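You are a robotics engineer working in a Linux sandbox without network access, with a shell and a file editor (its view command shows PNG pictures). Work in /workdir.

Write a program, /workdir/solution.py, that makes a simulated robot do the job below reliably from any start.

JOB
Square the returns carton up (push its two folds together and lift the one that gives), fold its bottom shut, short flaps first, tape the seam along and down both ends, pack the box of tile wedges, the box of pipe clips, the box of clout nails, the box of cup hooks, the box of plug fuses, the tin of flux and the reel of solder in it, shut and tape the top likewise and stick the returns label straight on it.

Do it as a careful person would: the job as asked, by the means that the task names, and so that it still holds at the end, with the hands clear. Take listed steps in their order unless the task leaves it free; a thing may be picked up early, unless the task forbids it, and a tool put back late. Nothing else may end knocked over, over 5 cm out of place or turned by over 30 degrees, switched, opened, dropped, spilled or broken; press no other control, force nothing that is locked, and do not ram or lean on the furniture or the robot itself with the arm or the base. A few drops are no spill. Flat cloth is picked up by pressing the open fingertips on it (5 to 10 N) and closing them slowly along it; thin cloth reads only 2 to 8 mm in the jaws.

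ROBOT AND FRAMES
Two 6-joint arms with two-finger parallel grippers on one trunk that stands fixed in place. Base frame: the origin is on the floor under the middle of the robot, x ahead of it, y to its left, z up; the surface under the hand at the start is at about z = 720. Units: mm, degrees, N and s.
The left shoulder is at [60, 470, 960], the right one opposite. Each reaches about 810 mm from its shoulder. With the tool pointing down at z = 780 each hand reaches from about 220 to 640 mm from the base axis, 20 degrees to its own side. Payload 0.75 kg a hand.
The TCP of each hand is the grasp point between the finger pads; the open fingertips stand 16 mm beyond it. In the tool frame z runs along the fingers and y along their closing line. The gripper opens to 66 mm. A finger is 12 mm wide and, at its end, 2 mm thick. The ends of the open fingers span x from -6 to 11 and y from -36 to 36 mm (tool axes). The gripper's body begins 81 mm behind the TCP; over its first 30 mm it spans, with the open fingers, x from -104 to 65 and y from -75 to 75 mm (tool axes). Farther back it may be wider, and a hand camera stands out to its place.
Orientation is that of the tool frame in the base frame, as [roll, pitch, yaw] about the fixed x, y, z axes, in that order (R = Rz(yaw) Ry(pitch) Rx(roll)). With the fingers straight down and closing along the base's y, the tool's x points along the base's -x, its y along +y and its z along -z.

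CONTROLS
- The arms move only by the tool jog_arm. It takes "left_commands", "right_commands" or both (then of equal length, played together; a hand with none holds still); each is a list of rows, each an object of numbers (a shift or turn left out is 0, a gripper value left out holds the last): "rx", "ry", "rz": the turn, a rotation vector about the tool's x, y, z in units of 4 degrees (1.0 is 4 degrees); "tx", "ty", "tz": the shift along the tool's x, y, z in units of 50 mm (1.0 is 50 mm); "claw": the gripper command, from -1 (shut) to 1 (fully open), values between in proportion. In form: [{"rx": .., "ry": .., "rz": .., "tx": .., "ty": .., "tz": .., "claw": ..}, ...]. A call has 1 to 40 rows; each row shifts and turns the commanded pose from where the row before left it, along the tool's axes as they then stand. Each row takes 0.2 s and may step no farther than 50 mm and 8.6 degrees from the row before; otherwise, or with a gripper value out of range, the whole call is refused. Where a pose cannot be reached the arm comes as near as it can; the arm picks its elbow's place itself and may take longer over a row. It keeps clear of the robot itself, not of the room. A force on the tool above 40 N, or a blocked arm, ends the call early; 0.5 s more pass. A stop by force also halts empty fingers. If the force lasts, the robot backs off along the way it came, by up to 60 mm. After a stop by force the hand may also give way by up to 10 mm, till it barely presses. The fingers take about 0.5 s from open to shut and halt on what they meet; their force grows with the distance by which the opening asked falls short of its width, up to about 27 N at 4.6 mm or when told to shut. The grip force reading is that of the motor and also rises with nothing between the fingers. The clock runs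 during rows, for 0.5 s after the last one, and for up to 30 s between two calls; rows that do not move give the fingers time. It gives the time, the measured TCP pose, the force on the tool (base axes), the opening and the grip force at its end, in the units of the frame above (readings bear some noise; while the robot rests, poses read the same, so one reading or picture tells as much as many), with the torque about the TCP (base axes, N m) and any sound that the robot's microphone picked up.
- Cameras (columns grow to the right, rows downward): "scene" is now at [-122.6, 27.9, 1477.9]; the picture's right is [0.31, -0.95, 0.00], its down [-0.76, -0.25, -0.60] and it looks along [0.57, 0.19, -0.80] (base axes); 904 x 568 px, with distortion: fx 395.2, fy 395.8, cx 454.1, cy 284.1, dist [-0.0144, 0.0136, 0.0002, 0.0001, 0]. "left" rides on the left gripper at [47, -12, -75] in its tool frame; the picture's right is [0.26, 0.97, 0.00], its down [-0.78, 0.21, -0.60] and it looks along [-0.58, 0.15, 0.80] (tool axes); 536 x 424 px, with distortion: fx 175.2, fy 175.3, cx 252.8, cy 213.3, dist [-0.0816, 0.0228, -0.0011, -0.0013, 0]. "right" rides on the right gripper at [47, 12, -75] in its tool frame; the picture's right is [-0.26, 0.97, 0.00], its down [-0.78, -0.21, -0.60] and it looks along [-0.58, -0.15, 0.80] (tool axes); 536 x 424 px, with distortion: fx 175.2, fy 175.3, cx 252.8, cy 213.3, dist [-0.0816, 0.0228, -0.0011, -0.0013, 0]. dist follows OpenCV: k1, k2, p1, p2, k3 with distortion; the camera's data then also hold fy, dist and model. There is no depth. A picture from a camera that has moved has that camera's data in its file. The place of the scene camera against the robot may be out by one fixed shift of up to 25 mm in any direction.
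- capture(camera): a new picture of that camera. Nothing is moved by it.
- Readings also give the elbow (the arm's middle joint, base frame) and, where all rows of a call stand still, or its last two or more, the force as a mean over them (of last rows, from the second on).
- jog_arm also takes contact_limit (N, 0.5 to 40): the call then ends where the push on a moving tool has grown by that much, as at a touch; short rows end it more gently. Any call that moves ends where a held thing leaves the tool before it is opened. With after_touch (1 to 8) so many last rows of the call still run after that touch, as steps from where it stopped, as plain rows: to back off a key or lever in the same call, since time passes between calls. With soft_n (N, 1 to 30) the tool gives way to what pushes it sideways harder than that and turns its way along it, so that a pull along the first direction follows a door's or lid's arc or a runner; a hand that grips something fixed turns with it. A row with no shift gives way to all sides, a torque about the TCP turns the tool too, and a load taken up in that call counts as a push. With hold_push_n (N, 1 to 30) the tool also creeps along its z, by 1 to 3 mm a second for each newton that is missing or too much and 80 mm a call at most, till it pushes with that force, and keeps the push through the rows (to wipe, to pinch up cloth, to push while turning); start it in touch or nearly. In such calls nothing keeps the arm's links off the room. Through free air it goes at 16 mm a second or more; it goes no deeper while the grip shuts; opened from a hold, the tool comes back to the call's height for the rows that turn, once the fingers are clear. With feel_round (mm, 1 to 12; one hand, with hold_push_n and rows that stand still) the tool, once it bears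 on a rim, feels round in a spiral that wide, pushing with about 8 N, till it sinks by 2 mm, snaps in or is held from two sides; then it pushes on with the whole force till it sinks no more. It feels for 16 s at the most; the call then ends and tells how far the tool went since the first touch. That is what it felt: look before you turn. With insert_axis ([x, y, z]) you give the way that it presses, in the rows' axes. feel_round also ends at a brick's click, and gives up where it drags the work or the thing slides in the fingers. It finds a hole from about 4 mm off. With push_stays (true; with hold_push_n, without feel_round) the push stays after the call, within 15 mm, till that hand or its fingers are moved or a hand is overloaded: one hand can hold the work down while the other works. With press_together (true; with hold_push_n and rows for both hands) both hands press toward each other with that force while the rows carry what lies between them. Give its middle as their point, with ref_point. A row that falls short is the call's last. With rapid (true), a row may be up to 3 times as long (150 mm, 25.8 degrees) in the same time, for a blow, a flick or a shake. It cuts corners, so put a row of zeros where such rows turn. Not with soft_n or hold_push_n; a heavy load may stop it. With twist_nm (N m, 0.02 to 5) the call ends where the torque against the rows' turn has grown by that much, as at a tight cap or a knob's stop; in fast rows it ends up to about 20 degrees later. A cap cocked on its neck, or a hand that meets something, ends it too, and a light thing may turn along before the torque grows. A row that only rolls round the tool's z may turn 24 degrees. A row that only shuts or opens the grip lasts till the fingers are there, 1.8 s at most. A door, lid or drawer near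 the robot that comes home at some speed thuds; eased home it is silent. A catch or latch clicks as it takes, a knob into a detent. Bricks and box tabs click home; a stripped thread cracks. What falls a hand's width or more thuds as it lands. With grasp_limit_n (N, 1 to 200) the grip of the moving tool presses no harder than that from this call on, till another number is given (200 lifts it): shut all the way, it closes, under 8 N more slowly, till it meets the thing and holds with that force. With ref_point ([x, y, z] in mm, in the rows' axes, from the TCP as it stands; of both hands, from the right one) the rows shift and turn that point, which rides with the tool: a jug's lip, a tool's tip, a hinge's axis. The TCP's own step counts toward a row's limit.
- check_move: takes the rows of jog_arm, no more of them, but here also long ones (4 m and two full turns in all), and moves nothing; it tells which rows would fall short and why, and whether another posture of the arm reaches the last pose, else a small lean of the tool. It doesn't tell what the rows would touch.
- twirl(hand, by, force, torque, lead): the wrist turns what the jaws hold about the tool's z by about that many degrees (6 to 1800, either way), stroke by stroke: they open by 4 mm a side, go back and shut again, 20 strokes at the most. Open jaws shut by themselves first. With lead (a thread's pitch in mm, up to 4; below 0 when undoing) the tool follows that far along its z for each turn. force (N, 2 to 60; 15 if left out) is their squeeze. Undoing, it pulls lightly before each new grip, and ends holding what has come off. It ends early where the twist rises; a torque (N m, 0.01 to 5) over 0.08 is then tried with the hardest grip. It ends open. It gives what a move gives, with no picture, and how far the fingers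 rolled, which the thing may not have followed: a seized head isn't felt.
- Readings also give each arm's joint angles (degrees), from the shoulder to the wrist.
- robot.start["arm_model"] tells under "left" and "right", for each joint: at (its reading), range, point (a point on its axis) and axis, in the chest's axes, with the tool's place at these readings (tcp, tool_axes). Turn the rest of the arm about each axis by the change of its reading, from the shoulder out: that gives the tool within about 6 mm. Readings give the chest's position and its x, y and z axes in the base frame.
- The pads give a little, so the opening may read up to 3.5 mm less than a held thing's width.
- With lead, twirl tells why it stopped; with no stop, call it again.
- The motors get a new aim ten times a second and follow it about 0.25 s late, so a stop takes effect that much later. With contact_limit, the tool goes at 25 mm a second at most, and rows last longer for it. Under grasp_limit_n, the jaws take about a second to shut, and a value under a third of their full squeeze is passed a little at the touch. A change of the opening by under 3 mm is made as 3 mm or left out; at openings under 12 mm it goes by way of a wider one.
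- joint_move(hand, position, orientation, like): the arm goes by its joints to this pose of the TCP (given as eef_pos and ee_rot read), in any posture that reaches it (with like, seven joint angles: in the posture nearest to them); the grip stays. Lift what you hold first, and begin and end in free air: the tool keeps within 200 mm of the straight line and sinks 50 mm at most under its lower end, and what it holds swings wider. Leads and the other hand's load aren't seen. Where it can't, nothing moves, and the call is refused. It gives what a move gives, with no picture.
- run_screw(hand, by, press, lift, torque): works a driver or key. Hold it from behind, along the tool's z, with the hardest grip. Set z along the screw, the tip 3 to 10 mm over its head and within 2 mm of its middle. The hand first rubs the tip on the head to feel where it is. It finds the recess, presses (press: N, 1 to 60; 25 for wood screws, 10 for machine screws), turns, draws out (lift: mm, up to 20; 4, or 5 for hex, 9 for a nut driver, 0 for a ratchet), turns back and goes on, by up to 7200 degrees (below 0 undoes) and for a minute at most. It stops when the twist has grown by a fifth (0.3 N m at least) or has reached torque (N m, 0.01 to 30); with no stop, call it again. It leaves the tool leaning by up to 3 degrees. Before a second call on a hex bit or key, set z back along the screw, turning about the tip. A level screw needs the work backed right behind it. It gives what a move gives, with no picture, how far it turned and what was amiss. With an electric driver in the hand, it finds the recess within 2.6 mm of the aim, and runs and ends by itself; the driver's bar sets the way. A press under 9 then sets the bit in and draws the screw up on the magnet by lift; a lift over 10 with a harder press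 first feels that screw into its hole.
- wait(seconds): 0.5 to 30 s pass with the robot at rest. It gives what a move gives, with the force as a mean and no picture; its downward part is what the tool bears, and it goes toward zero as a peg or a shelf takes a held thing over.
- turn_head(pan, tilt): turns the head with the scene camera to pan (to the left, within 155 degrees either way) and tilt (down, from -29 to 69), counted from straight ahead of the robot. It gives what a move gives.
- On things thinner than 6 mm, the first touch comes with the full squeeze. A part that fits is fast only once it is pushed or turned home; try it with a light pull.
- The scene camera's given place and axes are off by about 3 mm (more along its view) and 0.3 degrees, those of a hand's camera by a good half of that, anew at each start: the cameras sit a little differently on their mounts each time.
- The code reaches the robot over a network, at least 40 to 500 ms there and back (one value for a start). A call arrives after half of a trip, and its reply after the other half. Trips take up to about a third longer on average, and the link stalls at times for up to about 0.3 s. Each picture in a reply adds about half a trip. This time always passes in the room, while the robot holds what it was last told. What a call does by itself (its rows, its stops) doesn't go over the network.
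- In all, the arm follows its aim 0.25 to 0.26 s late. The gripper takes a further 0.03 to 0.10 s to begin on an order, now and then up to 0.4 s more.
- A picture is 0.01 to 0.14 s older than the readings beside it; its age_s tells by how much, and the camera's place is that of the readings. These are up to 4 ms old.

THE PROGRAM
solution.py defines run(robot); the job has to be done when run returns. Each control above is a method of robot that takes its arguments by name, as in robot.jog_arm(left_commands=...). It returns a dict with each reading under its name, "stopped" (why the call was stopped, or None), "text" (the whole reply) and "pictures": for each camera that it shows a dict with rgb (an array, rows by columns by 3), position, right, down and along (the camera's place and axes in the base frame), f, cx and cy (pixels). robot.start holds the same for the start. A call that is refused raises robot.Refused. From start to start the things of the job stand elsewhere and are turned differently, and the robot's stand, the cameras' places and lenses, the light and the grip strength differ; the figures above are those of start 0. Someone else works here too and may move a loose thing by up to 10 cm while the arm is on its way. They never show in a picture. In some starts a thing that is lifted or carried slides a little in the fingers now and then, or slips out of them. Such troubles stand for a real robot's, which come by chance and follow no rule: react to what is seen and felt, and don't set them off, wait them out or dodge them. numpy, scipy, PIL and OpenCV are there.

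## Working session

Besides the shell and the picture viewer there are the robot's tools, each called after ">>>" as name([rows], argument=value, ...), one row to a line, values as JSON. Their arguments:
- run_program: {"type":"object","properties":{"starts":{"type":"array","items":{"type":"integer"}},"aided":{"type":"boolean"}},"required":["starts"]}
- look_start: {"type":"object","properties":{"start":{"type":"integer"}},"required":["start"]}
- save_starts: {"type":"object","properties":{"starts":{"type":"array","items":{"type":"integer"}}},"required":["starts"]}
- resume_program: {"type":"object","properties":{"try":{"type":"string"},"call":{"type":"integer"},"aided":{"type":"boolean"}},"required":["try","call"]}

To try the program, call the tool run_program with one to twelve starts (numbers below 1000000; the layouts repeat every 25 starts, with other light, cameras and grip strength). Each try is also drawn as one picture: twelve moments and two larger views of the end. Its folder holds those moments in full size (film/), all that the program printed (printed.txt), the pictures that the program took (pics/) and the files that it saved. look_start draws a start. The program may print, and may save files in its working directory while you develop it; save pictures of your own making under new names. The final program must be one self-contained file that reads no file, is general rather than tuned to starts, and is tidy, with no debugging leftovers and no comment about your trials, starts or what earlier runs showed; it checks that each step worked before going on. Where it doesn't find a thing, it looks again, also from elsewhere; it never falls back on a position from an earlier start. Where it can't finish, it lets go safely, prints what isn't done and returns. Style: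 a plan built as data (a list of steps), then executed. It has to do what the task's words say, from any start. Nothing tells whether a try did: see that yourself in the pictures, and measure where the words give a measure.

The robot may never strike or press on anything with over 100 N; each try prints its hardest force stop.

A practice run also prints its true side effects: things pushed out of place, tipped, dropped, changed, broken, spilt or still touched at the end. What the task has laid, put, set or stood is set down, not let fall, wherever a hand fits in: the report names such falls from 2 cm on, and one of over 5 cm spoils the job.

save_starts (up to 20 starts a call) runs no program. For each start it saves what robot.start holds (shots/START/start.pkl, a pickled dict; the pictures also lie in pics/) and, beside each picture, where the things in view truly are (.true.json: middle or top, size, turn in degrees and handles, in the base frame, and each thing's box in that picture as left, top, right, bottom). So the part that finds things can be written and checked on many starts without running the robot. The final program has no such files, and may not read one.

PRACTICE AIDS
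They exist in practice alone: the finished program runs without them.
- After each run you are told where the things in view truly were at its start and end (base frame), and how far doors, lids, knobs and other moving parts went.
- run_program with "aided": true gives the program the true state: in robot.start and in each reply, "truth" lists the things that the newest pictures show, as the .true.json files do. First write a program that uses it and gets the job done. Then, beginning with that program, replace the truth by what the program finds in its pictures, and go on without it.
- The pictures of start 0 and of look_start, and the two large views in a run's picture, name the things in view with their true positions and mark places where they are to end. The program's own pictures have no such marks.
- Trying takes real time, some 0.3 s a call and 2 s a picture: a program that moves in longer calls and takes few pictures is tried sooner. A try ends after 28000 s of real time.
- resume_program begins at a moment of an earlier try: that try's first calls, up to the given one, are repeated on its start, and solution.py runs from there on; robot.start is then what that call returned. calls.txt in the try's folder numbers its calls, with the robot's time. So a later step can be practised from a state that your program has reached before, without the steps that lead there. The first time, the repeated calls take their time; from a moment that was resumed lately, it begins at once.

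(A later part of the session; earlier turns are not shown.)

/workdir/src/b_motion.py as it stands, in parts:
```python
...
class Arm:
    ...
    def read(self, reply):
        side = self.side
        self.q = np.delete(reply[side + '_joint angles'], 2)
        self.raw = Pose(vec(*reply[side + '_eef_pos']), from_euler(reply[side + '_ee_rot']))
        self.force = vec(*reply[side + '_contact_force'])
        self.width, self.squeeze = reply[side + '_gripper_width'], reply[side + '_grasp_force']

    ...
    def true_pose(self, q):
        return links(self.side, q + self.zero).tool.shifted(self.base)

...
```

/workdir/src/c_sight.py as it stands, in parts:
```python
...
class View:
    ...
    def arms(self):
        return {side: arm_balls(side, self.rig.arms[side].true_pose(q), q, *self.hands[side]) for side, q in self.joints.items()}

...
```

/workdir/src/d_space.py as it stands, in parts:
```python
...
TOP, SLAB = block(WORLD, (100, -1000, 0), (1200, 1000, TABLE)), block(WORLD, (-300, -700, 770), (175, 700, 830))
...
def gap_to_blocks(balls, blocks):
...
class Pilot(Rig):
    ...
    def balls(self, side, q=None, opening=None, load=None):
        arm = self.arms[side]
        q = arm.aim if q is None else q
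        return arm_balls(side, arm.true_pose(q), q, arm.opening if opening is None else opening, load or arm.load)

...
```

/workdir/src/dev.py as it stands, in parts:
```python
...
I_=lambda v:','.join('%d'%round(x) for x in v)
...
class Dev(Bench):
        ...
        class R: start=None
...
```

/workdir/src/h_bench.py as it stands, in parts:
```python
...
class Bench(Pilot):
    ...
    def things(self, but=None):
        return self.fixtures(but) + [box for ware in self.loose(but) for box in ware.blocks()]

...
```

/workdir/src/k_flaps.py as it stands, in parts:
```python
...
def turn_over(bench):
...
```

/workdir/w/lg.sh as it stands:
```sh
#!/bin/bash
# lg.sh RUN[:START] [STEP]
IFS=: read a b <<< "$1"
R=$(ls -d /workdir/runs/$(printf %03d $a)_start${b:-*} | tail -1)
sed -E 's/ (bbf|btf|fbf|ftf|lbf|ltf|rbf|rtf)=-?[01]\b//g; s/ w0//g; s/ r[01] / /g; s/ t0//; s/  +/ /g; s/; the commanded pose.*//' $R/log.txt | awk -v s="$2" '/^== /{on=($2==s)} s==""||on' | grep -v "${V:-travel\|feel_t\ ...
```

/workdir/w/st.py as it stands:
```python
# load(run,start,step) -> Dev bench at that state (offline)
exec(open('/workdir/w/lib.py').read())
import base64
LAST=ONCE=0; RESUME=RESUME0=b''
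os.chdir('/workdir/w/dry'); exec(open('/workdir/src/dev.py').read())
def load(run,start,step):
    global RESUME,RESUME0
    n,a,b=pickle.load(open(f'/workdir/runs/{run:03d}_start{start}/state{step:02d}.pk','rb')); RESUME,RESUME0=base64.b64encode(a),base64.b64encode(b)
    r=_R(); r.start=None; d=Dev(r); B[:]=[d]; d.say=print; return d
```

```bash
cd /workdir; sed -n '/^def turn_over/,$p' src/k_flaps.py; grep -n -B30 "^def turn_over" src/k_flaps.py | head -60 | cut -d- -f2- ; cat src/e_carton.py; V=zzz W=130 w/lg.sh 111:191 6 | grep -E "C [0-9]|carton|!!"
```

```text
def turn_over(bench):
    carton, site, height = bench.carton, work_sites(bench)[1], 105

    def paths_for(blocks):
        start, end = carton.pose.shifted(height * Z), site.shifted((carton.top - height) * Z)
        plans = []
        for sense in (1, -1):
            way = [start.shifted(up * Z) for up in (40, 80)]
            way += [carton.pose.toward(site, angle / 180) @ Pose(215 * Z, rot_y(sense * angle)) for angle in range(0, 181, 15)]
            way += [end @ Pose(up * Z, rot_y(180)) for up in (90, 50, 15, -2)]
            with suppress(OutOfReach):
                plans.append(squeezing_paths(bench, blocks, height, start, way, 12))
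        if not plans:
            raise OutOfReach('the hands cannot turn the carton over')
        return min(plans, key=lambda paths: sum(path.cost for path in paths))

    if carton.top == UPRIGHT:
        return keep_site(bench, 1)
    bench.review()
    make_room(bench, ground(Carton(site, UPRIGHT).body(), 15))
    paths = with_room(bench, paths_for)
    bench.reach_for(*paths)
    bench.tread(paths, 1, None, 10, 4)
    bench.carton = Carton(site, UPRIGHT)
    bench.reserved = joined(ground(bench.carton.body(), 35), *(ground(box, 45) for box in bench.gun.blocks()))


def draw(bench, goal):
    """Draws the open carton along its seam, with the fingertips inside its far wall."""
    start = bench.carton.pose
    leans, tilts, rolls = family(range(25, 51, 5), range(-24, 25, 8), (0, 180)).T
    R = np.array([rot_x(tilt) @ rot_y(lean) @ PLUMB @ rot_z(roll) for lean, tilt, roll in zip(leans, tilts, rolls)])
    way = [(-85, 215, 0), (-85, 150, 0), (-98, 86, 0), (-114, 86, 6)]
    stations = []
    for pose, (x, z, force) in zip([start] * 4 + [goal] * 4, way + way[::-1]):
        there = Carton(pose, UPRIGHT)
        avoid = [there.flap_block(flap) for flap in (NEAR, *LONG)] if force else there.blocks()
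        stations.append(Station(pose @ tips_at((x, 0, z), R), 40, -force * pose.R[:, 0], avoid + bench.things(), there.blocks(),
                                np.abs(tilts) / 30))
    side = min(SIDES, key=lambda side: bench.rate(side, stations).min())
    path = bench.plan(side, stations)
    bench.reach_for(path)
    bench.tread([path], 1, None, 8)
    bench.carton.pose = goal
    bench.follow_carton(bench.look())


def slide(bench, site):
    """Slides the carton between both hands. Bottom up and empty, a firm squeeze would skew it; full, it slips lengthwise."""
    carton = bench.carton
    height, force = (75, 14) if carton.top == UPRIGHT else (120, 4)
    make_room(bench, joined(*(ground(Carton(carton.pose.toward(site, f), UPRIGHT).body(), 5) for f in (0.5, 1))))
    along = carton.pose.local(site.p)[0]
    if along < -20 and carton.top == UPRIGHT and not any(carton.folds.values()):
        with suppress(OutOfReach):
            draw(bench, carton.pose @ slid(along, 0, 0))
    start, end = carton.pose.shifted(height * Z), site.shifted(height * Z)
    paths = with_room(bench, lambda blocks: squeezing_paths(bench, blocks, height, start, [start.toward(end, 0.5), end], force))
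    bench.reach_for(*paths)
    bench.tread(paths, 1, None, 8, 4)
    carton.pose = site


def off_site(bench, number, leeway):
    site, pose = work_sites(bench)[number], bench.carton.pose
    return norm(site.p - pose.p) > leeway or site.angle_to(pose) > leeway / 3


def keep_site(bench, number, *things):
    """Looks at the table, and slides the carton to one of its sites unless it stands there."""
    bench.review(*things)
    if off_site(bench, number, 27):
        slide(bench, work_sites(bench)[number])
        bench.review(*things)


def check_site(bench, number):
    bench.review()
    if off_site(bench, number, 45):
        raise Trouble('the carton does not stand where it should')
    if carton.folds[NEAR]:
        sight_flaps(bench)
    keep_site(bench, 2)
    way_out = [] if carton.folds[LEFT] or carton.folds[RIGHT] else hold_far_flap(bench)
    fold_long_flaps(bench, (-45, -30, -15, 0), way_out)


def check_flaps(bench):
    sight_flaps(bench)
    if not all(bench.carton.folds.values()):
        raise Trouble('a long flap has not kept its fold')


# ---------------------------------------------------------------- moving the carton between both hands

def squeezing_paths(bench, blocks, height, start, way, force):
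    """Open fingertips press on both long walls and take the axes between them from a start along a way."""
    hull = bench.carton.hull()
    moments = [(start, 35, 0), (start, 10, 0), *((axes, 0, force) for axes in (start, *way)), (way[-1], 10, 0), (way[-1], 35, 0)]
    slopes, rolls = family(range(-50, 51, 10), (0, 180)).T

    def stations(s):
        R = np.array([rot_x(s * slope) @ frame(-s * Y, y=X) @ rot_z(roll) for slope, roll in zip(slopes, rolls)])
        return [Station(axes @ tips_at((0, s * (HALF_WIDTH + 2 + gap), 0), R), OPEN, -s * push * axes.R[:, 1], blocks + [TOP],
                        [Block(axes.ahead(hull.half[2] - height), hull.half)], np.abs(slopes) / 60)
                for axes, gap, push in moments]

    return bench.plan_both(stations(-1), stations(1), turn=26 if len(way) > 4 else None)


184:def turn_over(bench):


# ---------------------------------------------------------------- the carton

HALF_LENGTH, HALF_WIDTH, BOARD, FLAP = 122.0, 87.0, 4.0, 86.0
BOTTOM_UP, UPRIGHT = 189.0, 105.0
NEAR, FAR, LEFT, RIGHT = 0, 180, -90, 90
SHORT, LONG = (NEAR, FAR), (LEFT, RIGHT)
HALF_TUBE = 137.0


class Tube:
    """The carton lying open-ended on a long wall. Its pose lies under that wall's middle, with x away from the robot.

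    The short walls rise by an angle from the right: 0 is flat and 90 square."""

    def __init__(self, pose, angle):
        self.pose, self.angle = pose, angle

    def hull(self):
        c, s = cos_sin(self.angle)
        return block(self.pose, (-HALF_TUBE, -122 - 170 * max(c, 0), 0), (HALF_TUBE, 122 - 170 * min(c, 0), 10 + 168 * s))


class Carton:
    """The standing carton. Its pose lies on the table under its middle, with x along the seam and toward the robot.

    An upper flap is named by the heading of its wall in those axes. Its fold is 0 upright and 90 shut."""

    def __init__(self, pose, top):
        self.pose, self.top = pose, top
        self.folds = dict.fromkeys(SHORT + LONG, 0.0)

    def hinge(self, flap):
        """Axes in the middle of a flap's crease: x outward, z up."""
        out, height = (HALF_LENGTH, self.top - 6) if flap in SHORT else (HALF_WIDTH, self.top - 2)
        return self.pose @ Pose(rot_z(flap) @ vec(out, 0, height), rot_z(flap))

    def flap(self, flap, fold):
        """Axes of a folded flap: x out of its outer face, z from the crease to its edge."""
        return self.hinge(flap) @ turned(rot_y(-fold))

    def flap_block(self, flap, fold=None):
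        half = HALF_WIDTH - 4 if flap in SHORT else HALF_LENGTH - 1
        return block(self.flap(flap, self.folds[flap] if fold is None else fold), (-2, -half, 0), (2, half, FLAP))

    def walls(self):
        return [block(self.hinge(flap), (-2, -half, -self.top), (2, half, 0))
                for flaps, half in ((SHORT, HALF_WIDTH), (LONG, HALF_LENGTH)) for flap in flaps]

    def blocks(self, but=()):
        return self.walls() + [self.flap_block(flap) for flap in self.folds if flap not in but]

    def body(self, above=0):
        return block(self.pose, (-HALF_LENGTH - 2, -HALF_WIDTH - 2, 0), (HALF_LENGTH + 2, HALF_WIDTH + 2, self.top + above))

    def hull(self):
        return self.body(max(FLAP * max(cos_sin(fold)[0], 0) for fold in self.folds.values()))
 [188s] C 441,8,856 y160 t90 bbf=53 btf=2 bw=91 lbf=88
 carton 414,-74,161 -> 415,-74,161 q0.85
 [234s] C 442,10,856 y160 t90 bbf=90 bw=91 lbf=90
 carton 415,-74,161 -> 415,-72,161 q0.88
```

```bash
cd /workdir; grep -E "^ *(23[7-9]|24[0-9]|25[0-6]) " runs/111_start191/calls.txt; ls runs/111_start191/film; cat > w/t91.py <<'EOF'
exec(open('/workdir/w/st.py').read())
b=load(int(sys.argv[1]),int(sys.argv[2]),7)
b.review=lambda *a:None; b.reach_for=lambda *p:None
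def tread(paths,*a):
    print([ (p.side,round(p.cost,2),round(p.room)) for p in paths])
    for ks in zip(*[p.knots for p in paths]):
        o=[]
        for p,k in zip(paths,ks):
            B_=b.balls(p.side,k.q,k.opening); P=b.arms[p.side].true_pose(k.q)
            o.append(f"{I_(P.p)} z{I_(P.R[:,2]*10)} q{I_(k.q)} top{gap_to_blocks(B_,[TOP]):.0f} th{gap_to_blocks(B_,b.things()):.0f}")
        print(' | '.join(o))
b.tread=tread
turn_over(b)
EOF
python3 w/t91.py 111 191
```

```text
237 751.7 s capture
238 757.4 s jog_arm
239 757.6 s capture
240 762.6 s jog_arm
241 764.0 s jog_arm
242 769.4 s jog_arm
243 778.3 s jog_arm
244 787.1 s jog_arm
245 788.8 s jog_arm
246 797.6 s jog_arm
247 806.5 s jog_arm
248 807.5 s jog_arm
249 812.6 s jog_arm
250 813.7 s joint_move
251 822.6 s jog_arm
252 831.4 s jog_arm
253 832.6 s jog_arm
254 836.6 s jog_arm
255 837.7 s joint_move
256 838.0 s capture
00_0s.png
01_54s.png
02_116s.png
03_257s.png
04_325s.png
05_378s.png
06_474s.png
07_574s.png
08_625s.png
09_744s.png
10_882s.png
11_885s.png
[('left', np.float64(0.89), 15), ('right', np.float64(0.78), 17)]
461,60,830 z-3,-9,-3 q28,56,72,75,73,-124 top100 th69 | 370,-202,833 z3,8,-5 q22,22,137,-58,-46,-161 top72 th100
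453,36,830 z-3,-9,-3 q31,56,70,76,71,-122 top100 th88 | 378,-178,833 z3,8,-5 q25,24,133,-56,-44,-159 top72 th100
450,26,830 z-3,-9,-3 q32,57,70,76,70,-122 top100 th96 | 381,-169,833 z3,8,-5 q27,24,132,-55,-43,-158 top72 th100
450,27,868 z-3,-9,-2 q31,56,70,85,76,-124 top100 th100 | 381,-170,870 z3,9,-3 q24,22,134,-52,-53,-161 top100 th100
450,27,905 z-3,-9,0 q31,55,71,93,82,-126 top100 th100 | 381,-171,908 z3,9,-2 q23,21,136,-50,-63,-163 top100 th100
450,27,935 z-3,-9,0 q31,52,72,92,82,-123 top100 th100 | 381,-171,935 z3,9,0 q22,22,136,-47,-74,-165 top100 th100
452,34,935 z-3,-9,0 q30,52,71,91,84,-108 top100 th100 | 379,-163,935 z3,9,0 q25,22,136,-44,-73,-151 top100 th100
454,41,935 z-4,-9,0 q29,52,71,90,85,-92 top100 th100 | 378,-154,935 z4,9,0 q27,22,136,-41,-72,-137 top100 th100
456,49,935 z-4,-9,0 q28,53,70,89,86,-77 top100 th100 | 377,-146,935 z4,9,0 q29,22,136,-38,-71,-123 top100 th100
457,56,935 z-4,-9,0 q27,53,69,88,88,-62 top100 th100 | 376,-138,935 z4,9,0 q31,22,136,-35,-70,-109 top100 th100
459,62,935 z-4,-9,0 q27,53,69,87,89,-46 top100 th100 | 375,-130,935 z4,9,0 q33,23,135,-32,-69,-94 top100 th100
461,69,935 z-4,-9,0 q26,53,68,87,91,-31 top100 th100 | 374,-121,935 z4,9,0 q35,23,135,-29,-68,-80 top100 th100
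463,76,935 z-4,-9,0 q25,54,67,86,92,-15 top100 th100 | 373,-113,935 z4,9,0 q37,23,134,-26,-68,-66 top100 th100
465,83,935 z-4,-9,0 q24,54,66,85,93,0 top100 th100 | 371,-105,935 z4,9,0 q39,23,134,-23,-67,-52 top100 th100
467,90,935 z-5,-9,0 q24,55,66,84,95,15 top100 th100 | 370,-97,935 z5,9,0 q41,24,133,-20,-66,-38 top100 th100
468,97,935 z-5,-9,0 q23,55,65,83,96,31 top100 th100 | 369,-88,935 z5,9,0 q43,24,132,-17,-65,-24 top100 th100
470,104,935 z-5,-9,0 q22,56,64,83,98,46 top100 th100 | 368,-80,935 z5,9,0 q44,24,131,-14,-64,-10 top100 th100
472,111,935 z-5,-9,0 q22,56,63,82,99,62 top100 th100 | 367,-71,935 z5,9,0 q46,25,130,-11,-63,4 top100 th100
472,110,897 z-5,-9,-2 q22,56,63,73,94,60 top100 th58 | 367,-71,894 z5,9,0 q46,33,129,-11,-70,2 top100 th100
471,110,859 z-5,-8,-3 q23,56,64,65,87,60 top100 th41 | 367,-71,854 z5,9,0 q46,41,127,-10,-76,1 top69 th100
471,109,827 z-4,-8,-5 q25,56,64,57,81,61 top66 th32 | 367,-71,819 z5,9,0 q46,48,124,-10,-80,0 top34 th100
471,109,810 z-4,-8,-5 q25,58,64,58,80,60 top49 th15 | 367,-71,802 z5,9,0 q46,51,122,-10,-81,0 top17 th100
476,117,810 z-4,-8,-5 q24,58,63,57,81,59 top49 th15 | 362,-80,802 z5,9,0 q46,51,124,-10,-83,-1 top17 th100
488,139,810 z-4,-8,-5 q21,59,62,56,83,59 top49 th16 | 350,-102,802 z5,9,0 q45,51,129,-12,-88,-2 top17 th100
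```

```bash
cd /workdir; ls; wc -l src/*.py
```

```text
old
pics
runs
shots
solution.py
src
start0
w
x
   208 src/a_geom.py
   264 src/b_motion.py
   198 src/c_sight.py
   270 src/d_space.py
   100 src/dev.py
    58 src/e_carton.py
    85 src/f_looks.py
   205 src/g_eyes.py
   281 src/h_bench.py
   346 src/i_wares.py
   280 src/j_tube.py
   263 src/k_flaps.py
   229 src/l_tape.py
   110 src/m_label.py
    96 src/z_plan.py
  2993 total
```

```bash
cd /workdir; cat src/k_flaps.py
```

```text
# ---------------------------------------------------------------- folding flaps

# A crease springs back by two fifths, so a short flap is tucked far in to stay out of the long flaps' way.
TUCKED, HELD, SPRUNG = 140, 105, 53


def flap_stations(carton, flap, way, blocks, along=0, later=()):
    """Shut fingers on a flap, for each fold, reach from the crease, gap and force of a way. They end clear of later blocks.

    Fingers that push an upright flap overhang it and bear on its edge. That presses the light carton down."""
    hinge = carton.hinge(flap)
    leans, tilts, rolls = family(range(-20, 61, 10), range(-60, 61, 10), range(0, 360, 90)).T
    R = hinge.R @ np.array([rot_x(tilt) @ rot_y(lean) @ DOWN @ rot_z(roll) for lean, tilt, roll in zip(leans, tilts, rolls)])
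    stations, centring = [], 50 * (flap in LONG) * np.sin(np.radians(tilts))[:, None] * hinge.R[:, 1]
    for fold, reach, gap, force in way:
        axes, board = carton.flap(flap, fold), [carton.flap_block(flap, fold)]
        avoid = [*carton.blocks(but=[flap]), *blocks, *(board if gap > 20 else ()), *(later if fold == way[-1][0] else ())]
        aside = way[-1][0] == 0 or flap in LONG and fold == 90
        steepest = 10 * (fold > 20) if flap == RIGHT else -10
        barred = leans > steepest if force and fold < 40 else (leans < (40 if flap == LEFT else 30)) & aside
        stations.append(Station(tips_at(axes @ (4 + gap, along, reach) + centring, R), SHUT, -force * axes.R[:, 0], avoid, board,
                                np.where(barred, np.inf, np.abs(tilts) / 100 + np.minimum(rolls, 1) * (way[-1][0] == TUCKED))))
    return stations


def folding(flap, last):
    """The way of fingers that fold a flap. Where the flap comes to lie on something, they end pressing the carton down."""
    reaches, forces = {90: ((55, 55), (3, 8, 9, 18)), HELD: ((60, 30), (2, 4.5, 7, 15)), TUCKED: ((64, 45), (2, 4.5, 5, 5.5))}[last]
    folds = [*range(0, 90, 15), *(np.linspace(90, last, 4) if flap in SHORT else (82, 90))]
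    way = [(fold, np.interp(fold, (55, 100), reaches), 12 * (fold == 0), np.interp(fold, (0, 15, 82, last), forces)) for fold in folds]
    return [(0, reaches[0], gap, 0) for gap in (55, 35)] + way


def check_folded(bench, side, flap, fold):
    """Feels whether a hand has got its flap as far as it should."""
    out, _, up = bench.carton.hinge(flap).local(bench.arms[side].pose @ (TIP * Z))
    if not -16 < math.degrees(math.atan2(4 - out, up)) % 360 - fold < (12 if flap in LONG else 25):
        raise Trouble('a flap does not go down')


def check_unmoved(bench, view):
    """Fingers that went their way have folded the flaps, unless the carton has gone with them."""
    before = bench.carton.pose
    bench.follow_carton(view)
    if norm(bench.carton.pose.p - before.p) > 30:
        raise Trouble('the carton has slid away from the fingers')


def fold_short_flaps(bench, last, along=0, later=()):
    """Tucks the near flap in and folds the far one, and holds them till their creases have set. Returns the hands' paths.

    Hands that sink between the long flaps sway a little, to slip off an edge that they may have met."""
    carton = bench.carton
    paths = with_room(bench, lambda blocks: bench.plan_both(
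        flap_stations(carton, NEAR, folding(NEAR, TUCKED), blocks),
        flap_stations(carton, FAR, folding(FAR, last), blocks, along, later), turn=15))
    bench.reach_for(*paths)
    bench.tread(paths, 1, -2, 6)
    bench.follow(6, **{path.side: [moved(path.side, path.knots[-3:-2], sway * carton.pose.R[:, 1])[0] for sway in (11, -11, 0)]
                       for path in paths[:1 + (last == TUCKED)]})
    bench.tread(paths, -2, None, 6)
    check_folded(bench, 'left', NEAR, TUCKED)
    check_folded(bench, 'right', FAR, last)
    bench.call('wait', seconds=26)
    return paths


def sweep(carton, flap):
    return [carton.flap_block(flap, fold) for fold in range(15, 91, 15)]


def fold_long_flap(bench, side, flap, places, later=()):
    """Folds a long flap at the first of some places along it where the hand has room. Returns the hand's path."""
    for along in places:
        with suppress(OutOfReach):
            path = bench.plan(side, flap_stations(bench.carton, flap, folding(flap, 90), bench.things(), along, later), turn=15)
            break
    else:
        raise OutOfReach(f'the {side} hand cannot get at its long flap')
    bench.reach_for(path)
    bench.tread([path], 1, None, 6)
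    check_folded(bench, side, flap, 90)
    return path


def fold_long_flaps(bench, places, way_out):
    """The left hand folds its flap and holds the carton by it. The right one then takes a way out and folds the other."""
    carton = bench.carton
    carton.folds.update(dict.fromkeys(SHORT, 90))
    left = fold_long_flap(bench, 'left', LEFT, places, sweep(carton, RIGHT))
    carton.folds[LEFT] = 90
    check_unmoved(bench, bench.capture('scene'))
    carton.folds[LEFT] = SPRUNG
    bench.follow(10, right=way_out)
    right = fold_long_flap(bench, 'right', RIGHT, (0, 25))
    carton.folds[RIGHT] = SPRUNG
    bench.call('wait', seconds=25)
    for path in (right, left):
        bench.retreat(path)
        bench.rest(path.side)
    check_unmoved(bench, bench.look())


def sight_flaps(bench):
    """Notes which of the long flaps have kept a fold."""
    carton, view = bench.carton, bench.look()
    fits = [bench.sight_carton(view, shape=shape) for shape in family((0, SPRUNG), (0, SPRUNG))]
    seen = max(fits, key=lambda f: (max(f.shape) < 75, f.weight))
    carton.pose = seen.pose
    carton.folds.update({flap: SPRUNG * (fold > 25) for flap, fold in zip(LONG, seen.shape)})


def fold_bottom(bench):
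    """The empty carton needs a finger behind it while the first long flap is pushed."""
    carton = bench.carton
    if carton.folds[NEAR]:
        sight_flaps(bench)
    keep_site(bench, 0)
    if not carton.folds[NEAR]:
        bench.retreat(*fold_short_flaps(bench, TUCKED))
        carton.folds.update(dict.fromkeys(SHORT, 90))
        check_unmoved(bench, bench.look())
    backing = bench.plan('right', flap_stations(carton, RIGHT, [(0, 30, gap, 0) for gap in (45, 22, -1)], bench.things()))
    bench.reach_for(backing)
    bench.tread([backing], 1, None, 6)
    fold_long_flaps(bench, (0,), backing.knots[::-1])


def hold_far_flap(bench):
    """Folds the top's short flaps, and pins the carton by the far one where the fingertips stick. Returns their way out."""
    carton, along = bench.carton, -35
    if carton.folds[NEAR]:
        far = bench.plan('right', flap_stations(carton, FAR, folding(FAR, HELD), bench.things(), along, sweep(carton, LEFT)), turn=15)
        bench.reach_for(far)
        bench.tread([far], 1, None, 6)
        check_folded(bench, 'right', FAR, HELD)
    else:
        near, far = fold_short_flaps(bench, HELD, along, sweep(carton, LEFT))
        bench.retreat(near)
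    bench.follow(6, right=[Knot(bench.right.q, None, -18 * Z)])
    way_out = slack(far.knots[-1:])
    for shift in ((0, 0, 35), (-5, 10, 25), (-5, 10, 30), (0, 10, 30)):
        way_out += moved('right', way_out[-1:], carton.pose.R @ shift)
    return way_out


def fold_top(bench):
    """Over the wares only the near short flap can be tucked in; the far one is held down till a long flap covers it.

    That flap is pushed close to the hold, or the carton would swing round it."""
    carton = bench.carton
    if carton.folds[NEAR]:
        sight_flaps(bench)
    keep_site(bench, 2)
    way_out = [] if carton.folds[LEFT] or carton.folds[RIGHT] else hold_far_flap(bench)
    fold_long_flaps(bench, (-45, -30, -15, 0), way_out)


def check_flaps(bench):
    sight_flaps(bench)
    if not all(bench.carton.folds.values()):
        raise Trouble('a long flap has not kept its fold')


# ---------------------------------------------------------------- moving the carton between both hands

def squeezing_paths(bench, blocks, height, start, way, force):
    """Open fingertips press on both long walls and take the axes between them from a start along a way."""
    hull = bench.carton.hull()
    moments = [(start, 35, 0), (start, 10, 0), *((axes, 0, force) for axes in (start, *way)), (way[-1], 10, 0), (way[-1], 35, 0)]
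    slopes, rolls = family(range(-50, 51, 10), (0, 180)).T

    def stations(s):
        R = np.array([rot_x(s * slope) @ frame(-s * Y, y=X) @ rot_z(roll) for slope, roll in zip(slopes, rolls)])
        return [Station(axes @ tips_at((0, s * (HALF_WIDTH + 2 + gap), 0), R), OPEN, -s * push * axes.R[:, 1], blocks + [TOP],
                        [Block(axes.ahead(hull.half[2] - height), hull.half)], np.abs(slopes) / 60)
                for axes, gap, push in moments]

    return bench.plan_both(stations(-1), stations(1), turn=26 if len(way) > 4 else None)


def turn_over(bench):
    carton, site, height = bench.carton, work_sites(bench)[1], 105

    def paths_for(blocks):
        start, end = carton.pose.shifted(height * Z), site.shifted((carton.top - height) * Z)
        plans = []
        for sense in (1, -1):
            way = [start.shifted(up * Z) for up in (40, 80)]
            way += [carton.pose.toward(site, angle / 180) @ Pose(215 * Z, rot_y(sense * angle)) for angle in range(0, 181, 15)]
            way += [end @ Pose(up * Z, rot_y(180)) for up in (90, 50, 15, -2)]
            with suppress(OutOfReach):
                plans.append(squeezing_paths(bench, blocks, height, start, way, 12))
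        if not plans:
            raise OutOfReach('the hands cannot turn the carton over')
        return min(plans, key=lambda paths: sum(path.cost for path in paths))

    if carton.top == UPRIGHT:
        return keep_site(bench, 1)
    bench.review()
    make_room(bench, ground(Carton(site, UPRIGHT).body(), 15))
    paths = with_room(bench, paths_for)
    bench.reach_for(*paths)
    bench.tread(paths, 1, None, 10, 4)
    bench.carton = Carton(site, UPRIGHT)
    bench.reserved = joined(ground(bench.carton.body(), 35), *(ground(box, 45) for box in bench.gun.blocks()))


def draw(bench, goal):
    """Draws the open carton along its seam, with the fingertips inside its far wall."""
    start = bench.carton.pose
    leans, tilts, rolls = family(range(25, 51, 5), range(-24, 25, 8), (0, 180)).T
    R = np.array([rot_x(tilt) @ rot_y(lean) @ PLUMB @ rot_z(roll) for lean, tilt, roll in zip(leans, tilts, rolls)])
    way = [(-85, 215, 0), (-85, 150, 0), (-98, 86, 0), (-114, 86, 6)]
    stations = []
    for pose, (x, z, force) in zip([start] * 4 + [goal] * 4, way + way[::-1]):
        there = Carton(pose, UPRIGHT)
        avoid = [there.flap_block(flap) for flap in (NEAR, *LONG)] if force else there.blocks()
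        stations.append(Station(pose @ tips_at((x, 0, z), R), 40, -force * pose.R[:, 0], avoid + bench.things(), there.blocks(),
                                np.abs(tilts) / 30))
    side = min(SIDES, key=lambda side: bench.rate(side, stations).min())
    path = bench.plan(side, stations)
    bench.reach_for(path)
    bench.tread([path], 1, None, 8)
    bench.carton.pose = goal
    bench.follow_carton(bench.look())


def slide(bench, site):
    """Slides the carton between both hands. Bottom up and empty, a firm squeeze would skew it; full, it slips lengthwise."""
    carton = bench.carton
    height, force = (75, 14) if carton.top == UPRIGHT else (120, 4)
    make_room(bench, joined(*(ground(Carton(carton.pose.toward(site, f), UPRIGHT).body(), 5) for f in (0.5, 1))))
    along = carton.pose.local(site.p)[0]
    if along < -20 and carton.top == UPRIGHT and not any(carton.folds.values()):
        with suppress(OutOfReach):
            draw(bench, carton.pose @ slid(along, 0, 0))
    start, end = carton.pose.shifted(height * Z), site.shifted(height * Z)
    paths = with_room(bench, lambda blocks: squeezing_paths(bench, blocks, height, start, [start.toward(end, 0.5), end], force))
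    bench.reach_for(*paths)
    bench.tread(paths, 1, None, 8, 4)
    carton.pose = site


def off_site(bench, number, leeway):
    site, pose = work_sites(bench)[number], bench.carton.pose
    return norm(site.p - pose.p) > leeway or site.angle_to(pose) > leeway / 3


def keep_site(bench, number, *things):
    """Looks at the table, and slides the carton to one of its sites unless it stands there."""
    bench.review(*things)
    if off_site(bench, number, 27):
        slide(bench, work_sites(bench)[number])
        bench.review(*things)


def check_site(bench, number):
    bench.review()
    if off_site(bench, number, 45):
        raise Trouble('the carton does not stand where it should')
```

```bash
cd /workdir; cat src/z_plan.py
```

```text
# ---------------------------------------------------------------- the plan

Step = namedtuple('Step', 'words act check tries', defaults=(5,))
PLAN = [
    Step('find the things', survey, check_survey, 3),
    Step('clear the working room', clear_table, check_cleared, 10),
    Step('lay the flat carton where it can open', lay_out, check_laid_out),
    Step('square the carton up', square, check_square),
    Step('stand it bottom up', stand, partial(check_site, number=0)),
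    Step('fold the bottom shut', fold_bottom, check_flaps),
    Step('tape the bottom', tape, check_tape, 9),
    Step('turn the carton over', turn_over, partial(check_site, number=1)),
    *(Step(f'pack the {row[0]}', partial(pack, number=i), partial(check_packed, number=i), 8) for i, row in enumerate(WARES)),
    Step('slide the carton clear of the robot', partial(keep_site, number=2), partial(check_site, number=2)),
    Step('fold the top shut', fold_top, check_flaps),
    Step('tape the top', tape, check_tape, 9),
    Step('stick the label on', stick_label, check_label),
    Step('press the label down', press_label, check_label_straight, 2),
    Step('leave the tape gun in its place', settle_gun, check_gun),
]


def back_out(bench, side):
    """Takes a hand out of touch: the gun straight up, anything else back the way it came."""
    arm = bench.arms[side]
    if arm.held and arm.width < arm.held.width - 8:
        arm.held.thing.near = arm.pose.p
        arm.load, arm.held = NO_LOAD, None
    if not arm.held and arm.load is not LABEL_LOAD and arm.opening == SHUT and arm.width > 1.5:
        bench.grip(**{side: min(arm.width + 16, OPEN)})
    apart = np.array([np.abs(q - arm.aim).sum() for q in arm.trail or [arm.aim]])
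    trail = arm.trail[:1 + np.argmax(apart < apart.min() + 3)]
    if arm.load is GUN_LOAD:
        bench.move(10, right=arm.goal.shifted(max(0, 1000 - arm.goal.p[2], 40) * Z))
    elif len(trail) > 1:
        bench.follow(14, **{side: [Knot(q) for q in trail[::-1]]})


def recover(bench):
    """Gets both hands free and empty after something has gone wrong."""
    for side in sorted(SIDES[::-1], key=lambda side: bench.arms[side].held is not None) * 3:
        with suppress(Trouble, bench.robot.Refused):
            back_out(bench, side)
            if bench.arms[side].held:
                put_back(bench, side)
            bench.rest(side)


def carry_out(bench, step):
    """Does a step and checks it, again if need be. Tells whether it worked."""
    for _ in range(step.tries):
        try:
            step.act(bench)
            step.check(bench)
            return True
        except (Trouble, bench.robot.Refused) as trouble:
            print(f'{step.words}: {trouble}')
            recover(bench)
    return False


def lower(bench, side):
    """Sets what a hand holds down on the nearest free spot of the table."""
    arm = bench.arms[side]
    thing, tool, home, width = arm.held
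    for shift in sorted(family(range(-150, 151, 30), range(-150, 151, 30), (0,)), key=norm)[1:]:
        footprint = joined(*(ground(box, 5) for box in thing.blocks(home.shifted(shift))))
        inside = np.all((footprint.centres[:, :2] > bench.low) & (footprint.centres[:, :2] < bench.high))
        if inside and gap_to_blocks(footprint, bench.obstacles()) > 0:
            arm.held = Held(thing, tool.shifted(shift), home.shifted(shift), width)
            with suppress(OutOfReach):
                return put_back(bench, side)


def give_up(bench):
    """Lets go of whatever a hand still has, low over where it came from, and takes the hands clear."""
    recover(bench)
    with suppress(Trouble, bench.robot.Refused):
        if bench.right.load is LABEL_LOAD:
            return_label(bench)
        for side, arm in bench.arms.items():
            if arm.held:
                lower(bench, side)
    recover(bench)


def run(robot):
    bench = Bench(robot)
    for number, step in enumerate(PLAN):
        if not carry_out(bench, step):
            give_up(bench)
            print('Not done:', '; '.join(later.words for later in PLAN[number:]))
            return
    print('The job is done.')
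```

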